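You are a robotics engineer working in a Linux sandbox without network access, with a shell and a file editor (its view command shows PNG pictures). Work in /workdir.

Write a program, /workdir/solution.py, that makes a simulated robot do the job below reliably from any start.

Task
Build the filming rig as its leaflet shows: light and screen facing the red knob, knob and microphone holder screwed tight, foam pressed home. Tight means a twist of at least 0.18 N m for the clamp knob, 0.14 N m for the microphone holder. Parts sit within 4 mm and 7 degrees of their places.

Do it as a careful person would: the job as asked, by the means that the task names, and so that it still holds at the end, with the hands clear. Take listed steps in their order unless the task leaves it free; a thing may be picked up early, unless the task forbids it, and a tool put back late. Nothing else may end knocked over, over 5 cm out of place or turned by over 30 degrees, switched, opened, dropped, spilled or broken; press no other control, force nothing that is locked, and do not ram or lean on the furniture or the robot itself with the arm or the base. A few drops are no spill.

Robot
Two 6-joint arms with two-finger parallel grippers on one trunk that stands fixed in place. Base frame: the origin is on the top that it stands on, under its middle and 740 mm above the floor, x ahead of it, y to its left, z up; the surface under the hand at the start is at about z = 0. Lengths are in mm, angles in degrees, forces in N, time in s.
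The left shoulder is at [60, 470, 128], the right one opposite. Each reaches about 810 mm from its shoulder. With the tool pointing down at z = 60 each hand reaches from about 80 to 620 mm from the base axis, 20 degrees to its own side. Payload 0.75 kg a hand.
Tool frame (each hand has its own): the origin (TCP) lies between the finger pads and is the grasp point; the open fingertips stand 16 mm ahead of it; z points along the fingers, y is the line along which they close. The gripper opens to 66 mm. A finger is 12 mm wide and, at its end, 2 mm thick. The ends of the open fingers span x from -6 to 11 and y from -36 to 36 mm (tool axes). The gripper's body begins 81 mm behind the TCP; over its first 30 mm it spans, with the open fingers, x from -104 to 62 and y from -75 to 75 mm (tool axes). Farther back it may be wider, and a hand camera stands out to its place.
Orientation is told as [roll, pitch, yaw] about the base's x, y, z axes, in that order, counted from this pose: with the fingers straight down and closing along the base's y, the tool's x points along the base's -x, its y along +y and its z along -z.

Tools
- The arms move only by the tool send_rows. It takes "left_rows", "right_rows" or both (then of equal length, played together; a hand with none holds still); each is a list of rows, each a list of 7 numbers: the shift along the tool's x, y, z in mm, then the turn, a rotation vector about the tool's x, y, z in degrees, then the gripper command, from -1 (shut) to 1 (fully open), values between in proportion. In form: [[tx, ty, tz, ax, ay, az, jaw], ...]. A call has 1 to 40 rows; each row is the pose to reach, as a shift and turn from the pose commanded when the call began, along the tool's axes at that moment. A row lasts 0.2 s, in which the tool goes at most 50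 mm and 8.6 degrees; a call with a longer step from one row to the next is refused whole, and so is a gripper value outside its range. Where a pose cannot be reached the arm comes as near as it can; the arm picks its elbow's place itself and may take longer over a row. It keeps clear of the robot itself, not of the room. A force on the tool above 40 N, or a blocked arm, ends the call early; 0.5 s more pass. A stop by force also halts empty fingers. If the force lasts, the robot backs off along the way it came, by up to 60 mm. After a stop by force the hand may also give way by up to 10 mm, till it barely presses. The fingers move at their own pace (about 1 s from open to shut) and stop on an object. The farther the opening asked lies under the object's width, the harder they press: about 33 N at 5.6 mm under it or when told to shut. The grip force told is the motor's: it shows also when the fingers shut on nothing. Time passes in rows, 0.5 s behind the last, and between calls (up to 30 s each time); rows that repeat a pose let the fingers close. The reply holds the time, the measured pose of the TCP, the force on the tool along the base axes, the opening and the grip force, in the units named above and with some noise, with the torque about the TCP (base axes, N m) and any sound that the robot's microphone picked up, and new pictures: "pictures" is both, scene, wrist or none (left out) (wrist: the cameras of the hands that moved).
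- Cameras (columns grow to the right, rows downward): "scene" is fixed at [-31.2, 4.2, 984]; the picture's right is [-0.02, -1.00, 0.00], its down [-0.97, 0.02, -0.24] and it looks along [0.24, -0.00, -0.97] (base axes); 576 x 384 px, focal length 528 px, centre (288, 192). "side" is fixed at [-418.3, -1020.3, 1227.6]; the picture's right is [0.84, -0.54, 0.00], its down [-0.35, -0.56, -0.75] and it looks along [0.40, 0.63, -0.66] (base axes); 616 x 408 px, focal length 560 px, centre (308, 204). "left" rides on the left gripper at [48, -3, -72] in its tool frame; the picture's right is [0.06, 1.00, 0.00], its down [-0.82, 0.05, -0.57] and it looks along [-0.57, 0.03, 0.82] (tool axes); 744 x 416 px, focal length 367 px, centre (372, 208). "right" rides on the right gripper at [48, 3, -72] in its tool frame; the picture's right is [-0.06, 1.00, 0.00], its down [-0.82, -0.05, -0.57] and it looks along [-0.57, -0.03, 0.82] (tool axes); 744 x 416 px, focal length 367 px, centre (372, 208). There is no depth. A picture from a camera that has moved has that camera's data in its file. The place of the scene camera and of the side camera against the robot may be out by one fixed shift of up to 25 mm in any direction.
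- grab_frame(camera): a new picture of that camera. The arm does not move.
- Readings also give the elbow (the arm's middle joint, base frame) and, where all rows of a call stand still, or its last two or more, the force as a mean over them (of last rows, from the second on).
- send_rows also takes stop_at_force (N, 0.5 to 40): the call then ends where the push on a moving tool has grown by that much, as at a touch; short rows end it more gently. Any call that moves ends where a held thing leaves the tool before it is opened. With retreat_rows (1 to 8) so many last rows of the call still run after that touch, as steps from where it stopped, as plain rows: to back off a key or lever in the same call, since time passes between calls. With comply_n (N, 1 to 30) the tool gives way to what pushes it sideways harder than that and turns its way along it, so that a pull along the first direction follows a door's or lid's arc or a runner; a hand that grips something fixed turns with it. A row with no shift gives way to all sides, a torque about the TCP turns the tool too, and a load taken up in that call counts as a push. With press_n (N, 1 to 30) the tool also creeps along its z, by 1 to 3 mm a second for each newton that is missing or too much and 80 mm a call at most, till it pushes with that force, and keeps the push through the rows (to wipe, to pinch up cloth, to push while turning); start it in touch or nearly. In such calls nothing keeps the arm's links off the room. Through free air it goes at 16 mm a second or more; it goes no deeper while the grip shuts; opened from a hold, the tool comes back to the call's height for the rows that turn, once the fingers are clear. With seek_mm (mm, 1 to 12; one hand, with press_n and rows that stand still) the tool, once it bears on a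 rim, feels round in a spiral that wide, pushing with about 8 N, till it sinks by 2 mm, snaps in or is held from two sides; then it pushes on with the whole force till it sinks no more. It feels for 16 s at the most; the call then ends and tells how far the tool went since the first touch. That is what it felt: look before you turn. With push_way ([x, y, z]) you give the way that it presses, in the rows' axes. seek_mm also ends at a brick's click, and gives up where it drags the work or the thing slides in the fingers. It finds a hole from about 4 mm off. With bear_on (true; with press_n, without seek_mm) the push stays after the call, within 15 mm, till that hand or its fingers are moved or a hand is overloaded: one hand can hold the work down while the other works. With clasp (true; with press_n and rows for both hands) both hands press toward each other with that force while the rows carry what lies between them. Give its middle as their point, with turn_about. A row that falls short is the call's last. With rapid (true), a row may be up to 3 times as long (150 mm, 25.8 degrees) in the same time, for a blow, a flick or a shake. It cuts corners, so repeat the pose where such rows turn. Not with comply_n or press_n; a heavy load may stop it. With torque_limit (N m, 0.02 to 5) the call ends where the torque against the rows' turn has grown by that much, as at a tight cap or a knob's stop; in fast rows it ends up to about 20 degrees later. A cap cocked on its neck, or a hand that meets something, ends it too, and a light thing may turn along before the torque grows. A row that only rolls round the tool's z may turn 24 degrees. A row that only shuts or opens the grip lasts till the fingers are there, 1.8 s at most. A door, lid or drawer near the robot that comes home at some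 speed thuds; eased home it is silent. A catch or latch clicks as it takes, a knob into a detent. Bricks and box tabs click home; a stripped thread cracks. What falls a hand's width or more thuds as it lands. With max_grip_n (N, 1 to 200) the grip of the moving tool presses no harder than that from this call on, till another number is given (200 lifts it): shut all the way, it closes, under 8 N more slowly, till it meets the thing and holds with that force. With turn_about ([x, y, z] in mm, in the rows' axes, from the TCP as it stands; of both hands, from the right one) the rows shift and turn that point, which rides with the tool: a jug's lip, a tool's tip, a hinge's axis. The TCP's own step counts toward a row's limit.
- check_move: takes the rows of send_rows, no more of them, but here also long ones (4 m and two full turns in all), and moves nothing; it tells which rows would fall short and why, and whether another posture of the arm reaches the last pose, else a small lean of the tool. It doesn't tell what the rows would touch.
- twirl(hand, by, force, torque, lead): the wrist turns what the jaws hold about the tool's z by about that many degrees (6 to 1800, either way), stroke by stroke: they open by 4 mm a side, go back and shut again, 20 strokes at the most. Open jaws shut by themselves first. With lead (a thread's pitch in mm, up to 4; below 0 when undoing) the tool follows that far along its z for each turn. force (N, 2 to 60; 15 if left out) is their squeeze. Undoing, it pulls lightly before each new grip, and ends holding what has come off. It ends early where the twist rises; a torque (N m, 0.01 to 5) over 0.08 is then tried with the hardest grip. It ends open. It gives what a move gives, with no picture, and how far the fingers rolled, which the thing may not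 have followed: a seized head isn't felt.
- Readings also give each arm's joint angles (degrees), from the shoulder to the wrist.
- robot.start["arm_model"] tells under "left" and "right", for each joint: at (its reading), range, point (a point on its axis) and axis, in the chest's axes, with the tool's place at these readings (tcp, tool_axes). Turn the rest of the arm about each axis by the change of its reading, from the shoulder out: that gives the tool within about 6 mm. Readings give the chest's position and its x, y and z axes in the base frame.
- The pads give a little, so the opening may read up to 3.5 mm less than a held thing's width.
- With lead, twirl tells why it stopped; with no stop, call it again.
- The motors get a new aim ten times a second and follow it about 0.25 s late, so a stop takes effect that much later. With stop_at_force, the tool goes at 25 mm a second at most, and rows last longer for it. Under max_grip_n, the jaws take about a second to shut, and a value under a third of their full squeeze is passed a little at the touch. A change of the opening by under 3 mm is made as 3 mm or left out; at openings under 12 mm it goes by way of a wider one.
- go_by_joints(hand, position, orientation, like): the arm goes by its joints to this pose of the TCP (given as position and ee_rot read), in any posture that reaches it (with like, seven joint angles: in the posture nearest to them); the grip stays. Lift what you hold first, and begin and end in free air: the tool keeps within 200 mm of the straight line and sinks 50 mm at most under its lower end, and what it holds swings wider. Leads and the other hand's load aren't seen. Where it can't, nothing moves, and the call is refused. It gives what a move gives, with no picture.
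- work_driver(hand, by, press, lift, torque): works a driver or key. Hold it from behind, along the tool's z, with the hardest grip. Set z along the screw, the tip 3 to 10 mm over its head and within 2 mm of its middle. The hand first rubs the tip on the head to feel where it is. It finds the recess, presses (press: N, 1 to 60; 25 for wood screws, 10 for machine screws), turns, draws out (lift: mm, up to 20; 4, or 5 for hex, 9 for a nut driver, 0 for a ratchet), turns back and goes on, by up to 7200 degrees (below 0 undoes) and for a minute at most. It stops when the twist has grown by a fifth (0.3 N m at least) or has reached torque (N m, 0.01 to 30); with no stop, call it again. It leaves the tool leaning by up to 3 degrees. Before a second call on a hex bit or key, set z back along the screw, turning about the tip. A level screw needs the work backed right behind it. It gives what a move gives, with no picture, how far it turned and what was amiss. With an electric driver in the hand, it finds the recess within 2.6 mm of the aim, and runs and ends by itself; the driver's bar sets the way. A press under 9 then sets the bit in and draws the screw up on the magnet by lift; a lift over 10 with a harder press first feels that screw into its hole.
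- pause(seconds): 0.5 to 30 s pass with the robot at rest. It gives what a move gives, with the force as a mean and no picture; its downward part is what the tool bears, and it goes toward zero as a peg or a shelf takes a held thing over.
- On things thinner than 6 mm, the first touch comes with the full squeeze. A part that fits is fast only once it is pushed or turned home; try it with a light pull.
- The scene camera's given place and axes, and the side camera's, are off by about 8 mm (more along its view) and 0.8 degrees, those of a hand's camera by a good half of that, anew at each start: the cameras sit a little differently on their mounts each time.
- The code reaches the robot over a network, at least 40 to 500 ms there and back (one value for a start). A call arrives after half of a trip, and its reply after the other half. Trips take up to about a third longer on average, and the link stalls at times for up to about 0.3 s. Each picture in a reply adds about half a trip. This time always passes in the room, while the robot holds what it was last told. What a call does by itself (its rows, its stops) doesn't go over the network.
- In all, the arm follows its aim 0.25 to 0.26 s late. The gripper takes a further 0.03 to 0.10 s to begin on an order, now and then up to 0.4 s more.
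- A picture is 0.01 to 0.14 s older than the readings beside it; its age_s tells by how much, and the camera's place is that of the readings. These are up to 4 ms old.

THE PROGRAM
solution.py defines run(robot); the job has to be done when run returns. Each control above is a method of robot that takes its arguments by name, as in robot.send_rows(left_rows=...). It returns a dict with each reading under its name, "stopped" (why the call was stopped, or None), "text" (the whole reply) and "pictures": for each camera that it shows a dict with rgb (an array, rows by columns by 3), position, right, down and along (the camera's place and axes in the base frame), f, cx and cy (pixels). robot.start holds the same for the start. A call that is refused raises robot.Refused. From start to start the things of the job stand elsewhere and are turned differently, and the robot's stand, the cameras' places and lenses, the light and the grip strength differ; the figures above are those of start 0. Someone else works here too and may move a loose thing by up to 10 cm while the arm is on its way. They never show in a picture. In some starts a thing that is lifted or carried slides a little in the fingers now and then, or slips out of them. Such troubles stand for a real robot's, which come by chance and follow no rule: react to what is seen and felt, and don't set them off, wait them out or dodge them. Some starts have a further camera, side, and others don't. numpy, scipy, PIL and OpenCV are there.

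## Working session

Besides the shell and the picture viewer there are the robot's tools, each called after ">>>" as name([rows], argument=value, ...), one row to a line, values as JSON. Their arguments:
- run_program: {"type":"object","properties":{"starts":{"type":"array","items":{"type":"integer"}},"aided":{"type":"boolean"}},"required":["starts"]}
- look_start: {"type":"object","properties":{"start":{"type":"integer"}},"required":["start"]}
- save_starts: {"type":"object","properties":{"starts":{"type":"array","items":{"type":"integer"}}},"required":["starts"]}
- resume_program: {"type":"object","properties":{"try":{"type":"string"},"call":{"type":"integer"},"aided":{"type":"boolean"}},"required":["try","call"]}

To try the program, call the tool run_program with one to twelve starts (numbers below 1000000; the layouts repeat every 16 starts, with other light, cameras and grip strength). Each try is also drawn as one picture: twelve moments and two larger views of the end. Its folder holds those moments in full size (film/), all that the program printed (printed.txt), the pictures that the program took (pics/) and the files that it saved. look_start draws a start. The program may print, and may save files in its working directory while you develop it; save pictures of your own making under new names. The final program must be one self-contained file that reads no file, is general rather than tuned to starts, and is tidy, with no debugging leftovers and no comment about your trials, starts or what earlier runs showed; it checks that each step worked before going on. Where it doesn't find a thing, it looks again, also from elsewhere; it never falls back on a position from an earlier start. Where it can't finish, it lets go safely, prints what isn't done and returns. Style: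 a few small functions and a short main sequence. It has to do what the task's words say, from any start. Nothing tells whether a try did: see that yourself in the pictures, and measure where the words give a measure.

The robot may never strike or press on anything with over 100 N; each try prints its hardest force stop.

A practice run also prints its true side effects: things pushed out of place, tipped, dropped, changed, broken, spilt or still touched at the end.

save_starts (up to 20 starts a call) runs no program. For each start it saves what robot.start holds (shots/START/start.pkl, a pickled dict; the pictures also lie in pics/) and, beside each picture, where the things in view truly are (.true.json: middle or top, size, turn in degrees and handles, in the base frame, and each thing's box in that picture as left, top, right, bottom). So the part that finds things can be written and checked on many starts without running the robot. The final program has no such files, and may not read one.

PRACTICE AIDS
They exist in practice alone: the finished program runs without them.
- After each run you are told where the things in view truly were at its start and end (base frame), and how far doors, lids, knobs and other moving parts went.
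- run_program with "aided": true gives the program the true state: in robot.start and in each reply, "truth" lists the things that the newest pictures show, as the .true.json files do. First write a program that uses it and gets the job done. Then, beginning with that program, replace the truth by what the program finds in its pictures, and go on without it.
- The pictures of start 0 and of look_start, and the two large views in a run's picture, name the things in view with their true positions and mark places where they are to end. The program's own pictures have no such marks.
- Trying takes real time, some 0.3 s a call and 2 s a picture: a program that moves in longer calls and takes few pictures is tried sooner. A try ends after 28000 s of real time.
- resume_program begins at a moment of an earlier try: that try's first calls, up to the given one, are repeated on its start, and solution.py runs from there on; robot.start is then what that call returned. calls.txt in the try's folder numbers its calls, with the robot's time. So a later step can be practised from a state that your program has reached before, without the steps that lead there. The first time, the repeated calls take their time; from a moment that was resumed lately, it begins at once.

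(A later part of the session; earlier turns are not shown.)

```bash
cd /workdir && wc -l src/*.py && cat src/a_geometry.py src/b_models.py src/c_arm.py
```

```text
  291 src/a_geometry.py
  124 src/b_models.py
  128 src/c_arm.py
  430 src/d_belief.py
  136 src/e_find.py
   86 src/f_plan.py
  194 src/g_grasp.py
  146 src/h_look.py
  133 src/i_handle.py
  212 src/j_rig.py
   95 src/k_job.py
 1975 total
"""Builds the filming rig: cradle, knob, holder, post, ring light, phone, microphone, foam.

Lengths are in mm and angles in degrees; a pose is a 4 x 4 matrix. The edges of simple solid models are
fitted to the pictures, and one Kalman filter keeps the poses of the parts and the errors of arms and cameras.
"""
import collections
import contextlib
import dataclasses
import functools
import itertools

import cv2
import numpy as np
from scipy.spatial import ConvexHull
from scipy.spatial.distance import cdist
from scipy.spatial.transform import Rotation

X, Y, Z = np.eye(3)
norm = np.linalg.norm
random = np.random.default_rng(0)


# ---------------------------------------------------------------- poses

def first(row):
    return row[0]


def unit(v):
    return v / np.maximum(norm(v, axis=-1, keepdims=True), 1e-9)


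def shift(x, y=None, z=None):
    T = np.eye(4)
    T[:3, 3] = x if y is None else (x, y, z)
    return T


def turn(vector):
    T = np.eye(4)
    T[:3, :3] = cv2.Rodrigues(np.radians(vector))[0]
    return T


def twist(v):
    """The pose given by three shifts and a rotation vector."""
    T = turn(v[3:])
    T[:3, 3] = v[:3]
    return T


def rotvec(T):
    return Rotation.from_matrix(T[..., :3, :3]).as_rotvec(degrees=True)


def untwist(T):
    return np.concatenate([T[..., :3, 3], rotvec(T)], -1)


def inv(T):
    out = np.eye(4)
    out[:3, :3] = T[:3, :3].T
    out[:3, 3] = -T[:3, 3] @ T[:3, :3]
    return out


def apply(T, points):
    """Moves points by one pose, or by each pose of a stack."""
    if T.ndim > 2:
        return points @ T[:, :3, :3].transpose(0, 2, 1) + T[:, None, :3, 3]
    return np.asarray(points, float) @ T[:3, :3].T + T[:3, 3]


def adjoint(T):
    """Tells a small twist, given in the axes of T, in the outer axes."""
    A = np.kron(np.eye(2), T[:3, :3])
    A[:3, 3:] = np.radians(np.cross(T[:3, 3], T[:3, :3].T).T)
    return A


def wrap(angle, period=360):
    return (angle + period / 2) % period - period / 2


def heading(v):
    return np.degrees(np.arctan2(v[..., 1], v[..., 0]))


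def angle_between(a, b):
    return np.degrees(np.arccos(np.clip(unit(a) @ unit(b), -1, 1)))


def aligning(a, b):
    """The shortest turn that takes direction a to direction b."""
    return turn(unit(np.cross(a, b)) * angle_between(a, b))


# ---------------------------------------------------------------- solids

def slab(origin, way, low, high):
    """Where rays enter and leave the space between two planes."""
    way = np.where(np.abs(way) < 1e-9, 1e-9, way)
    a, b = (low - origin) / way, (high - origin) / way
    return np.minimum(a, b), np.maximum(a, b)


def barrel(origin, way, radius):
    """Where rays enter and leave an endless cylinder about z."""
    a = (way[:, :2] ** 2).sum(1) + 1e-12
    b = (origin[:, :2] * way[:, :2]).sum(1)
    disc = b * b - a * ((origin[:, :2] ** 2).sum(1) - radius ** 2)
    root = np.sqrt(np.maximum(disc, 0))
    return np.where(disc > 0, (-b - root) / a, 9.0), np.where(disc > 0, (root - b) / a, -9.0)


def along(a, b, step):
    """Points on a straight edge, with its direction."""
    n = int(np.clip(norm(b - a) / step + 0.37, 1, 150))
    return a + np.outer((np.arange(n) + 0.5) / n, b - a), np.tile(unit(b - a), (n, 1))


class Box:
    """A block with rounded or sharp edges, perhaps with a square hole down through it."""

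    def __init__(self, x, y, z, rounding=0.0, wall=0.0):
        self.low, self.high = np.array([x, y, z], float).T
        self.rounding, self.wall = rounding, wall
        self.middle = (self.low + self.high) / 2

    def edges(self, eye, step):
        """Yields points, directions and the way out of the outline (zero on creases)."""
        ends = self.low + self.rounding, self.high - self.rounding
        for k, si, sj in itertools.product(range(3), (0, 1), (0, 1)):
            i, j = (k + 1) % 3, (k + 2) % 3
            a, b = ends[0].copy(), ends[1].copy()
            a[i] = b[i] = ends[si][i]
            a[j] = b[j] = ends[sj][j]
            facing = int((eye[i] > a[i]) == si) + int((eye[j] > a[j]) == sj)
            if facing == 1 or (facing == 2 and not self.rounding):
                points, ways = along(a, b, step)
                out = unit(np.cross(b - a, a - eye))
                out *= np.sign(out @ (a - self.middle)) * (facing == 1)
                yield points + out * self.rounding, ways, np.tile(out, (len(points), 1))
        if self.wall:
            (x0, y0), (x1, y1) = self.low[:2] + self.wall, self.high[:2] - self.wall
            mouth = np.array([[x, y, self.high[2]] for x, y in ((x0, y0), (x1, y0), (x1, y1), (x0, y1))])
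            for a, b in zip(mouth, np.roll(mouth, 1, 0)):
                points, ways = along(a, b, step)
                yield points, ways, 0 * ways

    def hides(self, points, eye, skin):
        grow = skin - 0.45 * self.rounding
        near, far = slab(points, eye - points, self.low - grow, self.high + grow)
        return np.maximum(near.max(1), 0) < np.minimum(far.min(1), 1)

    def distance(self, points):
        d = np.abs(points - self.middle) - (self.high - self.low) / 2
        return norm(np.maximum(d, 0), axis=1) + np.minimum(d.max(1), 0)


class Faint(Box):
    """A block whose own edges don't show."""

    def edges(self, eye, step):
        return ()


class Round:
    """A solid of revolution, given as (radius, height) pairs; rims lists the circles that show as edges."""

    def __init__(self, profile, rims=None, bore=0.0):
        self.profile, self.bore = np.array(profile, float), bore
        self.rims = profile if rims is None else rims
        self.middle = Z * self.profile[:, 1].mean()

    def edges(self, eye, step):
        for radius, z in self.rims:
            a = np.linspace(0, 2 * np.pi, int(np.clip(6.3 * radius / step + 0.37, 8, 160)), endpoint=False)
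            spokes = np.c_[np.cos(a), np.sin(a), 0 * a]
            points, ways = spokes * radius + Z * z, np.cross(Z, spokes)
            out = unit(np.cross(ways, points - eye))
            behind = [self.pierced(points + s * 0.7 * out, eye, 0.0, -1) for s in (-1, 1)]
            out *= (behind[0] * 1.0 - behind[1])[:, None]
            yield points, ways, out
        for (r0, z0), (r1, z1) in zip(self.profile, self.profile[1:]):
            slope = (r1 - r0) / (z1 - z0)
            cosine = (r0 + slope * (eye[2] - z0)) / (norm(eye[:2]) + 1e-9)
            for side in (-1, 1) if abs(cosine) < 1 else ():
                a = np.arctan2(eye[1], eye[0]) + side * np.arccos(cosine)
                spoke = np.array([np.cos(a), np.sin(a), 0])
                points, ways = along(spoke * r0 + Z * z0, spoke * r1 + Z * z1, step)
                yield points, ways, np.tile(unit(spoke - slope * Z), (len(ways), 1))

    def pierced(self, points, eye, skin, start):
        way, hit = eye - points, np.zeros(len(points), bool)
        for (r0, z0), (r1, z1) in zip(self.profile, self.profile[1:]):
            near, far = slab(points[:, 2], way[:, 2], z0 - skin, z1 + skin)
            a, b = barrel(points, way, min(r0, r1) + skin)
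            near, far = np.maximum(np.maximum(near, a), start), np.minimum(np.minimum(far, b), 1)
            through = False
            if self.bore:
                a, b = barrel(points, way, self.bore - skin)
                through = (a <= near) & (far <= b)
            hit |= (near < far) & ~np.asarray(through)
        return hit

    def hides(self, points, eye, skin):
        return self.pierced(points, eye, skin, 0)

    def distance(self, points):
        (z0, z1), r = self.profile[[0, -1], 1], norm(points[:, :2], axis=1)
        outside = r - np.interp(points[:, 2], self.profile[:, 1], self.profile[:, 0])
        d = np.c_[np.maximum(outside, self.bore - r), np.abs(points[:, 2] - (z0 + z1) / 2) - (z1 - z0) / 2]
        return norm(np.maximum(d, 0), axis=1) + np.minimum(d.max(1), 0)


class Dome(Round):
    """The upper half of a squashed ball."""

    def __init__(self, radius, foot, top):
        a = np.radians([0, 25, 45, 65, 88])
        super().__init__(np.c_[radius * np.cos(a), foot + (top - foot) * np.sin(a)], [])
        self.scale, self.foot = np.array([radius, radius, top - foot]), Z * foot

    def edges(self, eye, step):
        e = (eye - self.foot) / self.scale
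        u = unit(np.cross(e, [0.3, 0.2, 1.0]))
        v = unit(np.cross(e, u))
        a = np.linspace(0, 2 * np.pi, int(np.clip(6 * self.scale[0] / step + 0.37, 8, 160)), endpoint=False)[:, None]
        ball = e / (e @ e) + np.sqrt(max(1 - 1 / (e @ e), 0)) * (u * np.cos(a) + v * np.sin(a))
        up = ball[:, 2] > 0
        ways = unit((v * np.cos(a) - u * np.sin(a)) * self.scale)
        yield (ball * self.scale + self.foot)[up], ways[up], unit(ball / self.scale)[up]


class Placed:
    """A solid moved to a pose, and perhaps stretched a little."""

    def __init__(self, solid, T):
        self.solid, self.T, self.back, self.middle = solid, T, np.linalg.inv(T), apply(T, solid.middle)

    def edges(self, eye, step):
        for points, ways, out in self.solid.edges(apply(self.back, eye), step):
            yield apply(self.T, points), ways @ self.T[:3, :3].T, out @ self.back[:3, :3]

    def hides(self, points, eye, skin):
        return self.solid.hides(apply(self.back, points), apply(self.back, eye), skin)

    def distance(self, points):
        return self.solid.distance(apply(self.back, points))


class Hull:
    """A convex solid round some corners; lines lists the edges that show well."""

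    def __init__(self, corners, lines=()):
        self.planes, self.lines, self.middle = ConvexHull(corners).equations, lines, np.mean(corners, 0)

    def edges(self, eye, step):
        for a, b in self.lines:
            points, ways = along(a, b, step)
            out = unit(np.cross(b - a, a - eye))
            yield points, ways, np.tile(out * np.sign(out @ (a - self.middle)), (len(points), 1))

    def hides(self, points, eye, skin):
        rate = (eye - points) @ self.planes[:, :3].T + 1e-12
        crossing = (skin - self.planes[:, 3] - points @ self.planes[:, :3].T) / rate
        return np.where(rate < 0, crossing, 0).max(1) < np.where(rate > 0, crossing, 1).min(1)


class Balls:
    """A rough solid made of balls, given as rows of centre and radius."""

    def __init__(self, rows):
        self.centres, self.radii = rows[:, :3], rows[:, 3]

    def hides(self, points, eye, skin):
        to = self.centres - eye
        nearest = np.clip(unit(points - eye) @ to.T, 0, norm(points - eye, axis=1)[:, None])
        square = (to ** 2).sum(1) - 2 * nearest * (unit(points - eye) @ to.T) + nearest ** 2
        return ((square < (self.radii + skin) ** 2) & (norm(to, axis=1) > self.radii + 40)).any(1)

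    def distance(self, points):
        return (cdist(points, self.centres) - self.radii).min(1)


def rod(a, b, radius, count):
    """A row of balls."""
    return np.c_[np.linspace(a, b, count), np.full(count, radius)]


# ---------------------------------------------------------------- the things and the robot's body

def square(half, x=0, y=0):
    return (x - half, x + half), (y - half, y + half)


DECK = 16
SOLIDS = {
    "base": [Box((-125, 125), (-80, 80), (0.7, DECK), 3.5),
             Box(*square(12.4, -30, 48), (DECK, 44.1), wall=2.5),
             Placed(Round([(3, DECK), (3, 34)]), shift(-30, -52, 0)),
             Placed(Round([(3, DECK), (3, 26)]), shift(92, 0, 0)),
             Faint((-59, -56), (-55, 5), (DECK, 18.9)),
             Faint((-4, -1), (-55, 5), (DECK, 18.9))],
    "board": [Box(*square(95), (0, 12), 2),
              Box(*square(14, 50, -65), (12, 34)),
              Box((-40, 40), (5.2, 13), (12, 27)),
              Box((-40, 40), (-13, -5.2), (12, 27)),
              Box(*square(8, 0, 65), (12, 40)),
              Placed(Round([(14.5, 12), (14.5, 34)], [(14.5, 12), (14.5, 34), (10.5, 34)]), shift(-45, -62, 0))],
    "leaflet": [Box((-210, 210), (0, 3), (0, 305), 1)],
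    "cradle": [Box((-25, 25), (-16.5, 61.7), (0, 6)),
               Box((-25, 25), (41.5, 44.5), (5, 20)),
               Box((-24.8, 24.8), (43, 46.5), (5, 18)),
               Box((-25, 25), (58.7, 61.7), (5, 34)),
               Box((-24.8, 24.8), (56.7, 60), (5, 32)),
               Round([(3.55, 0), (3.55, 6)])],
    "knob": [Round([(8.8, 0), (8.8, 15)]),
             Round([(13.5, 15), (13.5, 26)], [(13.5, 15), (13.5, 26), (3, 26)])],
    "holder": [Round([(11.75, 0), (11.75, 41.3)], [(11.75, 0), (3, 0)]),
               Round([(14.5, 41.3), (14.5, 64)], [(14.5, 41.3), (14.5, 64), (10.5, 62.5)], 10.9)],
    "post": [Box(*square(7.8), (0, 95))],
    "ring": [Placed(Round([(72.5, -10), (72.5, 10)], [(r, y) for r in (72.5, 49.6) for y in (-10, -6, 10)], 49.6),
                    shift(0, 0, 98) @ turn(X * -90)),
             Box(*square(11.9), (0, 28))],
    "phone": [Box((-72, 72), (-4.5, 4.5), (0, 70), 3.3)],
    "microphone": [Round([(10, 0), (10, 58.5)], [(10, 0)]),
                   Round([(17, 58.5), (17, 61.5)]),
                   Round([(13, 61.5), (13, 76)], [(13, 61.5)]),
                   Dome(13, 76, 89)],
    "foam": [Round([(21, 0), (21, 25.5)], [(21, 0)]), Dome(21, 25.5, 42)],
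}

ROUND_PARTS = ("knob", "holder", "microphone", "foam")

# A part's place on base or board, what takes it, and how far above that place it first meets it and rests unfastened.
Seat = collections.namedtuple("Seat", "pose host entry rest")
SEATS = {
    "cradle": Seat(shift(-30, -52, DECK), "base", 18, 0),
    "knob": Seat(shift(-30, -52, DECK + 6), "base", 12, 6),
    "holder": Seat(shift(92, 0, DECK), "base", 10, 4),
    "post": Seat(shift(-30, 48, DECK), "base", 28.3, 0),
    "ring": Seat(shift(-30, 48, DECK + 73), "post", 22, 0),
    "phone": Seat(shift(-30, -0.4, DECK + 6), "cradle", 28, 0),
    "microphone": Seat(shift(92, 0, DECK + 40), "holder", 24, 0),
    "foam": Seat(shift(92, 0, DECK + 102), "microphone", 27, 4),
}
STORED = {
    "post": Seat(shift(50, -65, 12), "board", 22, 0),
    "ring": Seat(shift(0, 65, 18), "board", 22, 0),
    "phone": Seat(shift(0, 0, 12), "board", 15, 0),
}
TIGHT = {"knob": 0.18, "holder": 0.14}

# The ways a thing may rest, usual ones first: its tilt as a rotation vector, and the turn after which it looks alike.
RESTS = {
    "base": [(0 * X, 360)],
    "board": [(0 * X, 360)],
    "leaflet": [(-30.3 * X, 360)],
    "cradle": [(0 * X, 360), (-90 * X, 360), (90 * Y, 360), (-90 * Y, 360), (159 * X, 360)],
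    "knob": [(0 * X, 1), (180 * Y, 1), (72.6 * Y, 360), (90 * Y, 360)],
    "holder": [(86 * Y, 360), (0 * X, 1), (180 * Y, 1)],
    "post": [(90 * Y, 180), (0 * X, 90)],
    "ring": [(90 * X, 360), (-90 * X, 360), (0 * X, 360)],
    "phone": [(90 * X, 180)],
    "microphone": [(0 * X, 1), (83.3 * Y, 360)],
    "foam": [(0 * X, 1), (90 * Y, 360)],
}

# Colours against the table's, as ranges of log(red / green), log(blue / green) and log(brightness).
METAL, BLACK = ((-0.25, -0.04), (0.06, 0.35), (-0.9, 1)), ((-0.4, 0.3), (-0.4, 0.45), (-4, -0.9))
MIRRORED = ((-0.2, 0.05), (-0.08, 0.2), (-1.2, -0.35))
COLOURS = {
    "base": [((-0.22, -0.07), (0.15, 0.32), (-1, -0.03))],
    "board": [((0.08, 0.32), (-0.27, 0.06), (-1.2, -0.1))],
    "leaflet": [((-0.2, -0.04), (0.05, 0.21), (-0.7, 0.4))],
    "cradle": [((-0.18, -0.02), (0.05, 0.25), (-0.15, 1))],
    "knob": [((0.4, 2), (-0.3, 0.3), (-2, 0.3))],
    "holder": [METAL, MIRRORED],
    "post": [METAL, MIRRORED],
    "ring": [METAL, BLACK],
    "phone": [((0.14, 0.4), (0.15, 0.4), (-0.8, 0.5)), METAL, BLACK],
    "microphone": [METAL, BLACK],
    "foam": [((-1.2, -0.3), (0.4, 1.2), (-2, 0.3))],
}

WIDEST = 66.0
FINGER = np.array([[8.6, 0, 15.4], [-1.2, 0, 15.5], [8.6, 1.85, 15.4], [-1.2, 1.85, 15.5],
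                   [19, 5.1, -36], [-19.8, 5.1, -36], [19, 24.5, -36], [-19.8, 24.5, -36]])
KNUCKLE = np.array(list(itertools.product((-25, 25), (5, 28), (-38, -81))), float)
FINGER_BALLS = np.vstack([rod(a, b, 0.5, 11) for a, b in zip(FINGER[:4], FINGER[4:])]
                         + [rod((x, 16, -44), (x, 16, -60), 12.5, 2) for x in (-13, 13)])
HAND_BALLS = np.vstack([rod((x, -64, -82), (x, 64, -82), 13, 9) for x in (-15, 15)]
                       + [rod((-5, 0, -112), (0, 0, -200), 33, 4), rod((36, 0, -80), (53, 0, -79), 10, 2)]
                       + [rod((-88, y, -105), (-62, y, -115), 21, 2) for y in (-9, 9)])
STAND = np.vstack([rod((0, 0, 5), (0, 0, 20), 58, 2), rod((0, 0, 70), (-110, 0, 620), 36, 20)]
                  + [rod((60, y, -30), (60, y, 30), r, n) for y in (-470, 470) for r, n in ((115, 1), (85, 2))])


def finger_solids(gap):
    solids = []
    for side in (1, -1):
        c, knuckle = [(corners + Y * gap / 2) * [1, side, 1] for corners in (FINGER, KNUCKLE)]
        solids += [Hull(c, [(c[0], c[1]), (c[1], c[5]), (c[2], 0.2 * c[2] + 0.8 * c[6])]), Hull(knuckle)]
    return solids


OPEN_FINGERS = finger_solids(WIDEST)


def finger_balls(gap):
    return np.vstack([(FINGER_BALLS + [0, gap / 2, 0, 0]) * [1, side, 1, 1] for side in (1, -1)])


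# ---------------------------------------------------------------- arms

SIDE = {"left": 1, "right": -1}
UPPER_ARM, UPPER_BEND, FOREARM, TOOL = 305.89, 11.225, 300.0, 199.75
JOINT_RANGE = np.array([[-170, -95, 28, -160, 16, -168], [170, 66, 165, 160, 121, 168]])
SAG = np.array([[0, 0.22, -0.33, 0, 0, 0], [0, -0.0033, 0, 0, 0, 0]])
FRICTION = np.array([[0.17, 0.22, 0.45, 0.18, 0.22, 0.2], [0, 0.0019, 0, 0, 0, 0]])
ROLL = np.eye(6)[5]


def forward(q):
    """Tool poses and elbow places, from the shoulder, for joint angles (one set or many)."""
    waist, upper, fore = np.radians([q[..., 0], q[..., 1] + UPPER_BEND, q[..., 1] + q[..., 2]])

    def link(lean):
        return np.stack([np.sin(lean) * np.cos(waist), np.sin(lean) * np.sin(waist), np.cos(lean)], -1)

    T = np.zeros(q.shape[:-1] + (4, 4)) + np.eye(4)
    T[..., :3, :3] = (Rotation.from_euler("ZY", np.stack([waist, fore], -1)).as_matrix()
                      @ Rotation.from_euler("ZYZ", q[..., 3:], degrees=True).as_matrix())
    T[..., :3, 3] = UPPER_ARM * link(upper) + FOREARM * link(fore) + TOOL * T[..., :3, 2]
    return T, UPPER_ARM * link(upper)


def backward(T):
    """The joint angles for tool poses, whatever their range; a pose too far off stretches the arm."""
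    wrist = T[..., :3, 3] - TOOL * T[..., :3, 2]
    bend = np.arccos(np.clip(((wrist ** 2).sum(-1) - UPPER_ARM ** 2 - FOREARM ** 2) / (2 * UPPER_ARM * FOREARM), -1, 1))
    upper = (np.arctan2(norm(wrist[..., :2], axis=-1), wrist[..., 2])
             - np.arctan2(FOREARM * np.sin(bend), UPPER_ARM + FOREARM * np.cos(bend)))
    waist = np.arctan2(wrist[..., 1], wrist[..., 0])
    M = Rotation.from_euler("ZY", np.stack([waist, upper + bend], -1)).inv().as_matrix() @ T[..., :3, :3]
    angles = [waist, upper, bend, np.arctan2(M[..., 1, 2], M[..., 0, 2]), np.arccos(np.clip(M[..., 2, 2], -1, 1)),
              np.arctan2(M[..., 2, 1], -M[..., 2, 0])]
    return np.degrees(np.stack(angles, -1)) + [0, -UPPER_BEND, UPPER_BEND, 0, 0, 0]


def spare_range(q):
    """How many degrees are left to the nearest end of a joint's range."""
    return np.minimum(q - JOINT_RANGE[0], JOINT_RANGE[1] - q).min(-1)


def lead(q, ways):
    """How far the aims have to be ahead of joints that move these ways (-1 to 1); it grows with the arm's reach."""
    T = forward(q)[0]
    reach = norm(T[..., :2, 3] - 120 * T[..., :2, 2], axis=-1, keepdims=True)
    return SAG[0] + SAG[1] * reach + (FRICTION[0] + FRICTION[1] * reach) * ways


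def resample(path, step):
    """Joint angles along a path, with the way gone so far (a degree of the tool's turn counts as 5.5 mm)."""
    dense = np.vstack([np.linspace(a, b, 30) for a, b in zip(path, path[1:])])
    T = forward(dense)[0]
    moves = untwist(np.linalg.inv(T[:-1]) @ T[1:])
    gone = np.r_[0, np.cumsum(np.maximum(norm(moves[:, :3], axis=1), 5.5 * norm(moves[:, 3:], axis=1)) + 1e-9)]
    marks = np.linspace(0, gone[-1], int(gone[-1] / step) + 2)
    return np.array([np.interp(marks, gone, joint) for joint in dense.T]).T


class Setback(Exception):
    """A step didn't work out."""


class Arm:
    """One arm as its motors read it: q are the joint angles, aim is what they were last told."""

    def __init__(self, robot, name):
        self.robot, self.name = robot, name
        self.shoulder = shift(60, 470 * SIDE[name], 128)
        self.read(robot.start)
        self.aim, self.opening = self.q + lead(self.q, 0.6), self.gap
        self.settled_at, self.trim = np.zeros((2, 6))

    def read(self, reply):
        """Takes the readings of a reply; joint angles and tool pose are blended, as both are rounded."""
        self.reply, flip = reply, -SIDE[self.name]
        mine = {key[len(self.name) + 1:]: value for key, value in reply.items() if key.startswith(self.name)}
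        self.gap, self.squeeze = mine["finger_gap"], mine["grip_force"]
        self.force, self.torque = np.array(mine["contact_force"]), np.array(mine["torque"])
        q = np.delete(mine["joint angles"], 2) * [flip, 1, 1, flip, 1, flip]
        roll, pitch, yaw = mine["ee_rot"]
        told = shift(mine["position"]) @ turn(Z * yaw) @ turn(Y * pitch) @ turn(X * roll) @ turn(Y * 180)
        back, weight = inv(forward(q)[0]), np.repeat([0.4, 0.6], 3)
        J = (untwist(back @ forward(q + 0.01 * np.eye(6))[0]) * weight).T / 0.01
        self.q = q + np.linalg.solve(J.T @ J + np.eye(6), J.T @ (untwist(back @ inv(self.shoulder) @ told) * weight))

    def send(self, aims, **options):
        """Plays joint aims as rows, with more rows between those that lie too far apart."""
        aims = np.vstack([resample(pair, 43)[1:] for pair in zip([self.aim, *aims], aims)])
        for part in np.array_split(aims, (len(aims) + 39) // 40):
            steps = untwist(inv(forward(self.aim)[0]) @ forward(part)[0])
            rows = np.c_[steps, np.full(len(steps), np.clip(2 * self.opening / WIDEST - 1, -1, 1))]
            reply = self.robot.send_rows(**{self.name + "_rows": rows.tolist()}, **options)
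            self.read(reply)
            self.aim = self.q if reply["stopped"] else part[-1]
            if reply["stopped"]:
                break
        return reply

    def must(self, reply):
        if reply["stopped"]:
            raise Setback(f"the {self.name} hand {reply['stopped']}")

    def grip(self, opening, **options):
        self.opening = opening
        return self.send([self.aim] * 2, **options)

    def follow(self, path, speed=32):
        """Goes along a path of joint angles, easing in and out and leading each joint by its friction."""
        fine = resample([self.q, *path], speed / 6)
        last = len(fine) - 1
        ramp = [k for k in (1, 3, 7) if k < last]
        marks = sorted({*ramp, *range(7, last - 7, 6), *(last - k for k in ramp), last})
        ways = np.tanh((fine[marks] - fine[np.array(marks) - 1]) * 800 / speed)
        self.must(self.send(fine[marks] + lead(fine[marks], ways)))
        self.aim = np.clip(self.aim, self.q + lead(self.q, -1) - 1.5, self.q + lead(self.q, 1) + 1.5)

    def reset_aim(self):
        """Tells the arm a pose outright, so that its aim is known exactly again."""
        T = self.shoulder @ forward(self.q)[0] @ turn(Y * 180)
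        orientation = Rotation.from_matrix(T[:3, :3]).as_euler("xyz", degrees=True)
        with contextlib.suppress(self.robot.Refused):
            reply = self.robot.go_by_joints(hand=self.name, position=T[:3, 3].tolist(), orientation=orientation.tolist(),
                                            like=self.reply[self.name + "_joint angles"])
            self.aim = self.q
            self.read(reply)
```

```bash
cd /workdir && cat src/i_handle.py src/j_rig.py src/k_job.py
```

```text
# ---------------------------------------------------------------- fine moves

def settle(hand, goal, point, way, within):
    """Comes at a tool pose again and again from the same side, till a point of the tool is on its line."""
    arm, q = hand.arm, hand.joints_for(goal)
    if spare_range(q) < -4:
        raise NoWay(f"the {hand.name} hand can't reach that far")
    back = hand.joints_for(shift(-10 * way) @ goal) - q
    sides = np.sign(back - [0, 0.12, 0.06, 0, 0, 0])
    back += sides * [0.8, 0.7, 0.9, 1, 1, 1]
    path = q + np.outer((0.6, 1, 1, 0.5, 0.2, 0.07, 0, 0), back) + lead(q, np.outer([1] * 3 + [-1] * 5, sides))
    trim = arm.trim * (np.abs(q - arm.settled_at)[:5].max() < 12)
    for k in range(10):
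        arm.must(arm.send(path + trim))
        miss = apply(hand.pose(), point) - apply(goal, point)
        trim = trim + (1 if norm(miss) > 2.2 else 0.5) * (q - arm.q)
        if norm(np.cross(miss, way)) < within * (1 + 0.1 * k) and abs(miss @ way) < 3:
            break
        if np.abs(trim).max() > 3:
            log("held back", q, arm.q, trim, told(arm.reply), arm.force)  # DEV
            raise Setback(f"something holds the {hand.name} hand back")
    log("  settle", k + 1, miss, trim)  # DEV
    arm.settled_at, arm.trim = q, trim


def slide(hand, move, step=4.0, roll=0.0, **options):
    """Shifts the tool straight and rolls it, in rows of so many mm or degrees, keeping the lead that its aim has."""
    arm, start = hand.arm, hand.pose()
    shares = np.r_[np.linspace(0, 1, int(max(norm(move), abs(roll)) / step) + 2)[1:], 1]
    q = hand.joints_for(np.array([shift(share * move) @ start for share in shares]))
    return arm.send(arm.aim + wrap(q - arm.q) + np.outer(shares * roll, ROLL), **options)


def push_down(hand, force, **options):
    return hand.arm.send([hand.arm.aim] * 12, press_n=force, push_way=(-hand.pose()[2, :3]).tolist(), **options)


def sink(hand, depth, lag):
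    """Lowers the tool by depth, or till it bears on something and stays lag behind its aim; tells what is missing."""
    top, gone, sunk, forces = hand.pose()[2, 3], 0, 0, [hand.arm.force[2]]
    while sunk < depth and gone - sunk < lag and forces[-1] - np.median(forces) < lag + 3:
        hand.arm.must(slide(hand, -2.5 * Z, 1.3))
        gone, sunk = gone + 2.5, top - hand.pose()[2, 3]
        forces.append(hand.arm.force[2])
    log("  sink", depth, gone, sunk, np.round(forces), told(hand.arm.reply))  # DEV
    if gone - sunk > 2:
        slide(hand, (gone - sunk - 1) * Z)
    return depth - sunk


def draw_back(hand, move, speed=12):
    postures = hand.joints_for(np.array([shift(share * move) @ hand.pose() for share in (0.3, 0.6, 1)]))
    hand.arm.follow(np.clip(hand.arm.q + wrap(postures - hand.arm.q), *JOINT_RANGE + [[-4], [4]]), speed)


# ---------------------------------------------------------------- taking and letting go

def look_at_load(scene, thing, cameras):
    """Measures anew how a thing sits in the fingers."""
    shares = scene.measure(thing, cameras, (1.7, 0.15, 1.7, 0.4, 4, 0.4), thing.parent.pose())
    if shares.get(thing, 0) < MATCH:
        raise Lost(thing)
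    return shares


def approach(scene, hand, thing, grasp, opening):
    """Brings the tool to its pose on a thing, looking again on the way."""
    travel(scene, hand, hand.joints_for(thing.pose() @ grasp.pose @ shift(-BACK_OFF * Z)), opening)
    spread = np.array((3, 3, 0, 0, 0, 4)) * (thing.parent is scene.table)
    for k in range(4):
        if scene.measure(thing, [hand.camera], spread, shift(thing.centre())).get(thing, k) < (0.8 if k else 1) * MATCH:
            raise Lost(thing)
        goal = thing.pose() @ grasp.pose
        if k and norm((inv(goal) @ hand.pose())[:2, 3]) < 1 + 0.4 * k:
            break
        settle(hand, goal @ shift(-stand_off(thing, grasp) * Z), 0 * Z, goal[:3, 2], 1.0)
    hand.arm.must(slide(hand, goal[:3, 3] - hand.pose()[:3, 3]))
    log("at grasp", untwist(inv(thing.pose() @ grasp.pose) @ hand.pose()), hand.arm.force)  # DEV


def take_hold(hand, thing, grasp):
    """Shuts the fingers on a thing, which centres it between them."""
    hand.arm.grip(grasp.width - FOAM_SQUEEZE if thing.name == "foam" else 0)
    log("gripped", thing.name, hand.arm.gap, grasp.width, hand.arm.squeeze)  # DEV
    if not 0.4 * grasp.width < hand.arm.gap < grasp.width + 9:
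        hand.arm.grip(min(grasp.width + 14, WIDEST))
        draw_back(hand, -BACK_OFF * hand.pose()[:3, 2])
        raise Lost(thing)
    thing.attach(hand)
    thing.loosen((1, 5, 1, 5, 3, 5), hand.pose())
    points, closing = apply(grasp.pose, [(0, 0, 8), (30, 0, 8), (0, 0, 38)]), thing.local[1, :3]
    thing.tell(np.c_[np.tile(closing, (3, 1)), np.radians(np.cross(points, closing))],
               -apply(thing.local, points)[:, 1], (0.4, 0.7, 0.7))


def let_go(scene, hand):
    hand.arm.grip(min(hand.arm.gap + 16, WIDEST))
    draw_back(hand, -BACK_OFF * hand.pose()[:3, 2], 16)
    scene.jolt()


def pick(scene, hand, thing, grasp):
    """Takes a thing from where it lies, or from the other hand."""
    other = scene.other(hand)
    handed = thing.parent is other
    if not handed:
        park(scene, other)
    approach(scene, hand, thing, grasp, min(grasp.width + 14, WIDEST))
    take_hold(hand, thing, grasp)
    if handed:
        let_go(scene, other)
        park(scene, other)
    else:
        draw_back(hand, LIFT * Z)
        scene.jolt()
    look_at_load(scene, thing, [hand.camera])
    log("lifted", untwist(thing.local @ grasp.pose), hand.arm.gap)  # DEV


def set_down(scene, hand, thing, pose):
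    """Lowers the load onto the table, by feel."""
    travel(scene, hand, hand.joints_for(shift(LIFT * Z) @ pose @ inv(thing.local)))
    height = LIFT
    with contextlib.suppress(Lost):
        look_at_load(scene, thing, [hand.camera])
        height = 8
    settle(hand, shift(height * Z) @ pose @ inv(thing.local), 0 * Z, -Z, 3)
    sink(hand, height + 3, 6)
    thing.attach(scene.table)
    let_go(scene, hand)
    thing.put(scene.table, shift(*(thing.pose() - pose)[:2, 3], 0) @ pose, (3, 3, 0.2, 0, 0, 3))


# ---------------------------------------------------------------- fitting parts to the rig

def root_of(scene, seat):
    return scene.board if seat.host == "board" else scene.base


def place_of(scene, seat):
    """The pose in which a part is to sit, given how the part that takes it stands."""
    place = root_of(scene, seat).pose() @ seat.pose
    if seat.host not in SEATS:
        return place
    leaning = scene.things[seat.host].pose() @ inv(SEATS[seat.host].pose) @ seat.pose
    return shift(*apply(leaning - place, seat.entry * Z)[:2], 0) @ place


def misfit(thing, place):
    """How far a thing is beside a pose and above it, and by what angle it is off."""
    off = untwist(inv(place) @ thing.pose())
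    return norm(off[:2]), off[2], norm(off[3:]) if thing.name not in ROUND_PARTS else angle_between(thing.pose()[:3, 2], Z)


def need(root, shares):
    """Makes sure that base or board, or something on it, was just seen."""
    if max(shares.get(part, 0) for part in root.family()) < MATCH:
        raise Lost(root)


def line_up(scene, hand, thing, seat, cameras):
    """Brings the load straight over its seat, just clear of what takes it."""
    for k in range(6):
        need(root_of(scene, seat), look_at_load(scene, thing, cameras))
        place = place_of(scene, seat)
        beside, _, angle = misfit(thing, place)
        log("hover", untwist(inv(place) @ thing.pose()), "in hand", untwist(thing.local))  # DEV
        if k and beside < 0.6 + 0.15 * k and angle < 1.5:
            return
        settle(hand, shift((seat.entry + 6) * Z) @ place @ inv(thing.local), thing.local[:3, 3], -Z, 0.5)


def insert(scene, hand, thing, seat):
    """Lowers the load into a seat, while the other hand watches."""
    place, cameras = place_of(scene, seat), [hand.camera]
    travel(scene, hand, hand.joints_for(shift((seat.entry + 20) * Z) @ place @ inv(thing.local)))
    stages = [(pose, hand.body(hand.joints_for(pose @ inv(thing.local) @ shift(-back * Z))))
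              for pose, back in ((thing.pose(), 0), (place, 0), (place, BACK_OFF))]
    for camera in vantages(scene, scene.other(hand), thing, stages):
        cameras = [camera, hand.camera]
        with contextlib.suppress(Lost):
            look_at_load(scene, thing, [camera])
            break
    for lag, seek in (6.5, False), (9, True), (12, False), (9, True):
        if misfit(thing, place)[1] > seat.entry:
            line_up(scene, hand, thing, seat, cameras)
        if sink(hand, misfit(thing, place)[1] - seat.rest - 1.2, lag) > 0.4 * (seat.entry - seat.rest) and seek:
            push_down(hand, 5, seek_mm=3)
        scene.jolt()
        look_at_load(scene, thing, cameras)
        above = misfit(thing, place)[1]
        log("lowered", untwist(inv(place_of(scene, seat)) @ thing.pose()), "in hand", untwist(thing.local))  # DEV
        if above < 0.7 * seat.rest + 0.3 * seat.entry + 0.7:
            thing.attach(root_of(scene, seat))
            return let_go(scene, hand)
        if seek or above > seat.entry - 7:
            draw_back(hand, (seat.entry + 12 - above) * Z)
            hand.arm.reset_aim()
    raise Setback(f"the {thing.name} doesn't go in")


def leave(scene, hand, thing, pose):
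    """Puts the load down on the board or the table."""
    if thing.name in STORED and scene.board.parent:
        insert(scene, hand, thing, STORED[thing.name]._replace(pose=inv(scene.board.pose()) @ pose))
    else:
        set_down(scene, hand, thing, pose)


def put_aside(scene, thing):
    """Frees the hand that holds a part."""
    park(scene, scene.other(thing.parent))
    stops = [stop for pose in stopovers(scene, thing, RESTS[thing.name])
             for stop in best_holds(scene, thing, pose, LIFT, present_hold(thing)).values()]
    if not stops:
        raise Setback(f"there is no safe place to put the {thing.name} down")
    leave(scene, thing.parent, thing, min(stops, key=first)[1])


def bring(scene, thing):
    """Carries out a plan to put a part on the rig; it stops short where the part sits wrong in the fingers."""
    legs, pose, seat = plan_legs(scene, thing), thing.pose(), SEATS[thing.name]
    likeness = inv(scene.base.pose() @ seat.pose) @ legs[-1].end
    for hand, grasp, start, end in legs:
        log("leg", hand.name, untwist(grasp.pose), end[:3, 3])  # DEV
        if thing.parent is not hand:
            grasp.cost += 1
            thing.rebase(inv(pose) @ start)
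            pick(scene, hand, thing, grasp)
        if norm(untwist(thing.local @ grasp.pose)) > 12:
            return
        pose = end
        if end is legs[-1].end:
            thing.rebase(inv(likeness))
            insert(scene, hand, thing, seat)
        elif end[2, 3] < 50:
            leave(scene, hand, thing, end)
        else:
            travel(scene, hand, hand.joints_for(end @ inv(thing.local)))
            look_at_load(scene, thing, [hand.camera])


def sights(scene, thing):
    """Yields cameras to look at a part with: first where the hands are, then from better places."""
    yield [hand.camera for hand in scene.hands]
    for hand in sorted(scene.hands, key=lambda hand: norm(hand.pose()[:3, 3] - thing.centre())):
        park(scene, scene.other(hand))
        for camera in vantages(scene, hand, thing, [(thing.pose(), scene.other(hand).body())]):
            yield [camera]


def inspect(scene, thing):
    """Measures how a part sits on the rig; tells what misfit does."""
    seen = False
    for cameras in sights(scene, thing):
        seen |= scene.measure(thing, cameras, (1.5, 1.5, 2, 1.5, 1.5, 1.5)).get(thing, 0) >= MATCH
        doubt = np.sqrt(np.diag(thing.belief.cov)[thing.terms])
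        log("inspect", thing.name, untwist(inv(place_of(scene, SEATS[thing.name])) @ thing.pose()), doubt)  # DEV
        if seen and doubt[:3].max() < 0.9:
            break
    if not seen:
        raise Lost(thing)
    return misfit(thing, place_of(scene, SEATS[thing.name]))


def widest_roll(scene, hand, thing, grasp):
    """For a hand that stands over a thing: a merit, and the widest range in which its last joint can roll."""
    room, angles = Room(scene, hand, [thing], []), np.arange(-150, 151, 10)
    postures = hand.joints_for(np.array([thing.pose() @ grasp.pose @ shift(-back * Z) for back in (0, BACK_OFF)]))
    postures[:, 5] = 0
    free = np.all([room.clearance(q + np.outer(angles, ROLL), grasp.width + 16) > 3 for q in postures], 0)
    runs = [[angle for angle, _ in run] for fine, run in itertools.groupby(zip(angles, free), lambda a: a[1]) if fine]
    run = max(runs, key=len, default=[0])
    low, high = run[0] + 10, run[-1] - 10
    return (high - low) * np.clip(spare_range(postures).min() + 3, 0, 20), low, high


def bears(hand, torque):
    """Turns on degree by degree; tells whether what the fingers hold resists with well over the torque."""
    twists = []
    while len(twists) < 14 and sum(twist > torque + 0.12 for twist in twists) < 2:
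        hand.arm.must(slide(hand, 0 * Z, 1.1, 1))
        twists.append(-hand.arm.torque @ hand.pose()[:3, 2])
    log("  nips", np.array(twists), hand.arm.squeeze)  # DEV
    return max(twists) > torque + 0.1


def stroke(hand, angle, torque):
    """Grips and turns clockwise, if by an angle at all; tells whether the thing has come to a firm stop."""
    hand.arm.grip(0)
    slide(hand, -1.5 * Z)
    free = angle and not slide(hand, -Z * angle / 360, 7, angle, torque_limit=torque + 0.04)["stopped"]
    log("stroke", hand.arm.gap, hand.arm.q[5], hand.arm.torque[2], hand.arm.force, hand.pose()[2, 3])  # DEV
    return not free and bears(hand, torque)


def screw(scene, thing):
    """Turns a part down its thread, stroke by stroke, till it is found tight in two grips running."""
    seat, grasp, tight = SEATS[thing.name], grasps_of(thing)[0], 0
    thing.put(scene.base, shift(*seat.pose[:2, 3], thing.local[2, 3]), (0.4, 0.4, 1, 1, 1, 0))
    (merit, low, high), hand = max(((widest_roll(scene, hand, thing, grasp), hand) for hand in scene.hands), key=first)
    log("screw", hand.name, merit, low, high)  # DEV
    if merit <= 0:
        raise Setback(f"no hand has room to turn the {thing.name}")
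    grasp = Grasp(grasp.pose @ turn(Z * (low - hand.joints_for(thing.pose() @ grasp.pose)[5])), grasp.width, 0)
    park(scene, scene.other(hand))
    approach(scene, hand, thing, grasp, grasp.width + 16)
    for _ in range(int(3000 / (high - low)) + 2):
        tight = (tight + 1) * stroke(hand, 0 if tight else high - low, TIGHT[thing.name])
        if tight == 2 or hand.arm.gap < 0.7 * grasp.width:
            break
        hand.arm.grip(grasp.width + 16)
        hand.arm.must(slide(hand, 2 * Z, 7.5, low - hand.arm.q[5]))
        scene.jolt(1)
        need(scene.base, scene.measure(thing, [hand.camera], (0, 0, 1, 0.3, 0.3, 0)))
        log("  height", misfit(thing, place_of(scene, seat))[1], untwist(scene.base.pose()))  # DEV
        settle(hand, place_of(scene, seat) @ grasp.pose @ shift(-3 * Z), 0 * Z, -Z, 0.8)
    let_go(scene, hand)
    thing.fast = tight == 2 and inspect(scene, thing)[1] < 2


def press(scene, thing):
    """Presses the foam down on the microphone with the shut fingers, harder and harder till it snaps home."""
    touches = pinches(44 * Z, Y, fan(Y, (0, 10, -10, 20, -20, 35, -35), 8), 0, 0)
    holds = best_holds(scene, thing, place_of(scene, SEATS[thing.name]), LIFT, itertools.product(scene.hands, touches))
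    if not holds:
        raise Setback(f"no hand has room to press the {thing.name}")
    (hand, touch), (_, place) = min(holds.items(), key=lambda hold: hold[1][0])
    log("press with", hand.name, untwist(touch.pose))  # DEV
    place = shift(apply(thing.pose() - place, 44 * Z)) @ place
    park(scene, scene.other(hand))
    approach(scene, hand, thing, Grasp(inv(thing.pose()) @ place @ touch.pose, 0, 0), 0)
    for force in 10, 17, 23, 29:
        reply = push_down(hand, force)
        log("press", force, untwist(inv(place @ touch.pose) @ hand.pose()), hand.arm.force, told(hand.arm.reply))  # DEV
        if "snap" in reply["text"] or reply["stopped"]:
            break
    pressed = "snap" in reply["text"] or hand.arm.force[2] > 28
    slide(hand, 35 * Z)
    hand.arm.reset_aim()
    draw_back(hand, 30 * Z)
    scene.jolt()
    thing.fast = pressed and inspect(scene, thing)[1] < 2.5


# ---------------------------------------------------------------- the job

def on_rig(scene, thing):
    """Whether a look shows the part in its place, at least loosely."""
    seat = SEATS[thing.name]
    if thing.parent in scene.hands or misfit(thing, place_of(scene, seat))[0] > 12:
        return False
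    thing.attach(scene.base)
    beside, above, angle = inspect(scene, thing)
    return beside < 3 and above < seat.rest + 3 and angle < (12 if seat.rest else 5.5)


def install(scene, thing):
    """Takes the next step toward having a part fast in its place; tells whether it is fast now."""
    for needed in scene.base, scene.board if thing.parent is scene.board else thing:
        if not needed.parent:
            find_again(scene, needed)
    if not on_rig(scene, thing):
        bring(scene, thing)
    elif thing.name in TIGHT:
        screw(scene, thing)
    elif thing.name == "foam":
        press(scene, thing)
    else:
        thing.fast = True
    return thing.fast


def recover(scene, setback, start_over):
    """Gets the hands free after a setback and looks for what is lost; to start over, it also puts their load down."""
    scene.jolt(4)
    lost = [setback.thing] if isinstance(setback, Lost) else []
    for hand in scene.hands:
        for thing in scene.loads(hand) if hand.arm.gap < 1.5 or hand.arm.squeeze < 1 else ():
            thing.put(scene.table, shift(*thing.centre()[:2], 0), np.zeros(6))
            lost = [thing]
        if not scene.loads(hand) and hand.arm.opening < hand.arm.gap + 3:
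            hand.arm.grip(min(hand.arm.gap + 16, WIDEST))
        if Room(scene, hand).clearance(hand.arm.q) < 15:
            draw_back(hand, 40 * (Z if scene.loads(hand) else -hand.pose()[:3, 2]))
    for thing in lost:
        if thing.parent not in scene.hands:
            find_again(scene, thing)
    for thing in scene.loads(*scene.hands) if start_over else ():
        put_aside(scene, thing)


def persist(scene, step, tries):
    """Takes a step again and again, through setbacks, till it tells of success or the tries are used up."""
    setbacks, failed = [], False
    for _ in range(tries):
        try:
            if failed:
                recover(scene, setbacks[-1], len(setbacks) % 3 == 0)
            failed = False
            if step():
                return True
        except Setback as setback:
            print(f"Setback: {setback}.")
            log("SETBACK", setback)  # DEV
            setbacks, failed = setbacks + [setback], True
    return False


def build(scene, thing):
    return thing.fast or persist(scene, lambda: install(scene, thing), 16)


def still_fast(scene, name):
    """Looks whether the later work has left in its place a part that nothing but its weight holds."""
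    thing = scene.things[name]
    with contextlib.suppress(Setback):
        thing.fast = on_rig(scene, thing)
    return thing.fast


def stand_clear(scene):
    """Puts down what the hands still hold and takes them out of the way."""
    for thing in scene.loads(*scene.hands):
        put_aside(scene, thing)
    for hand in scene.hands:
        park(scene, hand)
    return True


def run(robot):
    scene = Scene(robot)
    parts = [scene.things[name] for name in SEATS]
    persist(scene, lambda: take_stock(scene), 3)
    for _ in range(2):
        if not all(build(scene, part) for part in parts) or all(still_fast(scene, name) for name in ("ring", "phone")):
            break
    persist(scene, lambda: stand_clear(scene), 3)
    undone = [part.name for part in parts if not part.fast]
    print(f"Not done: {', '.join(undone)}." if undone else "The rig is built.")
```

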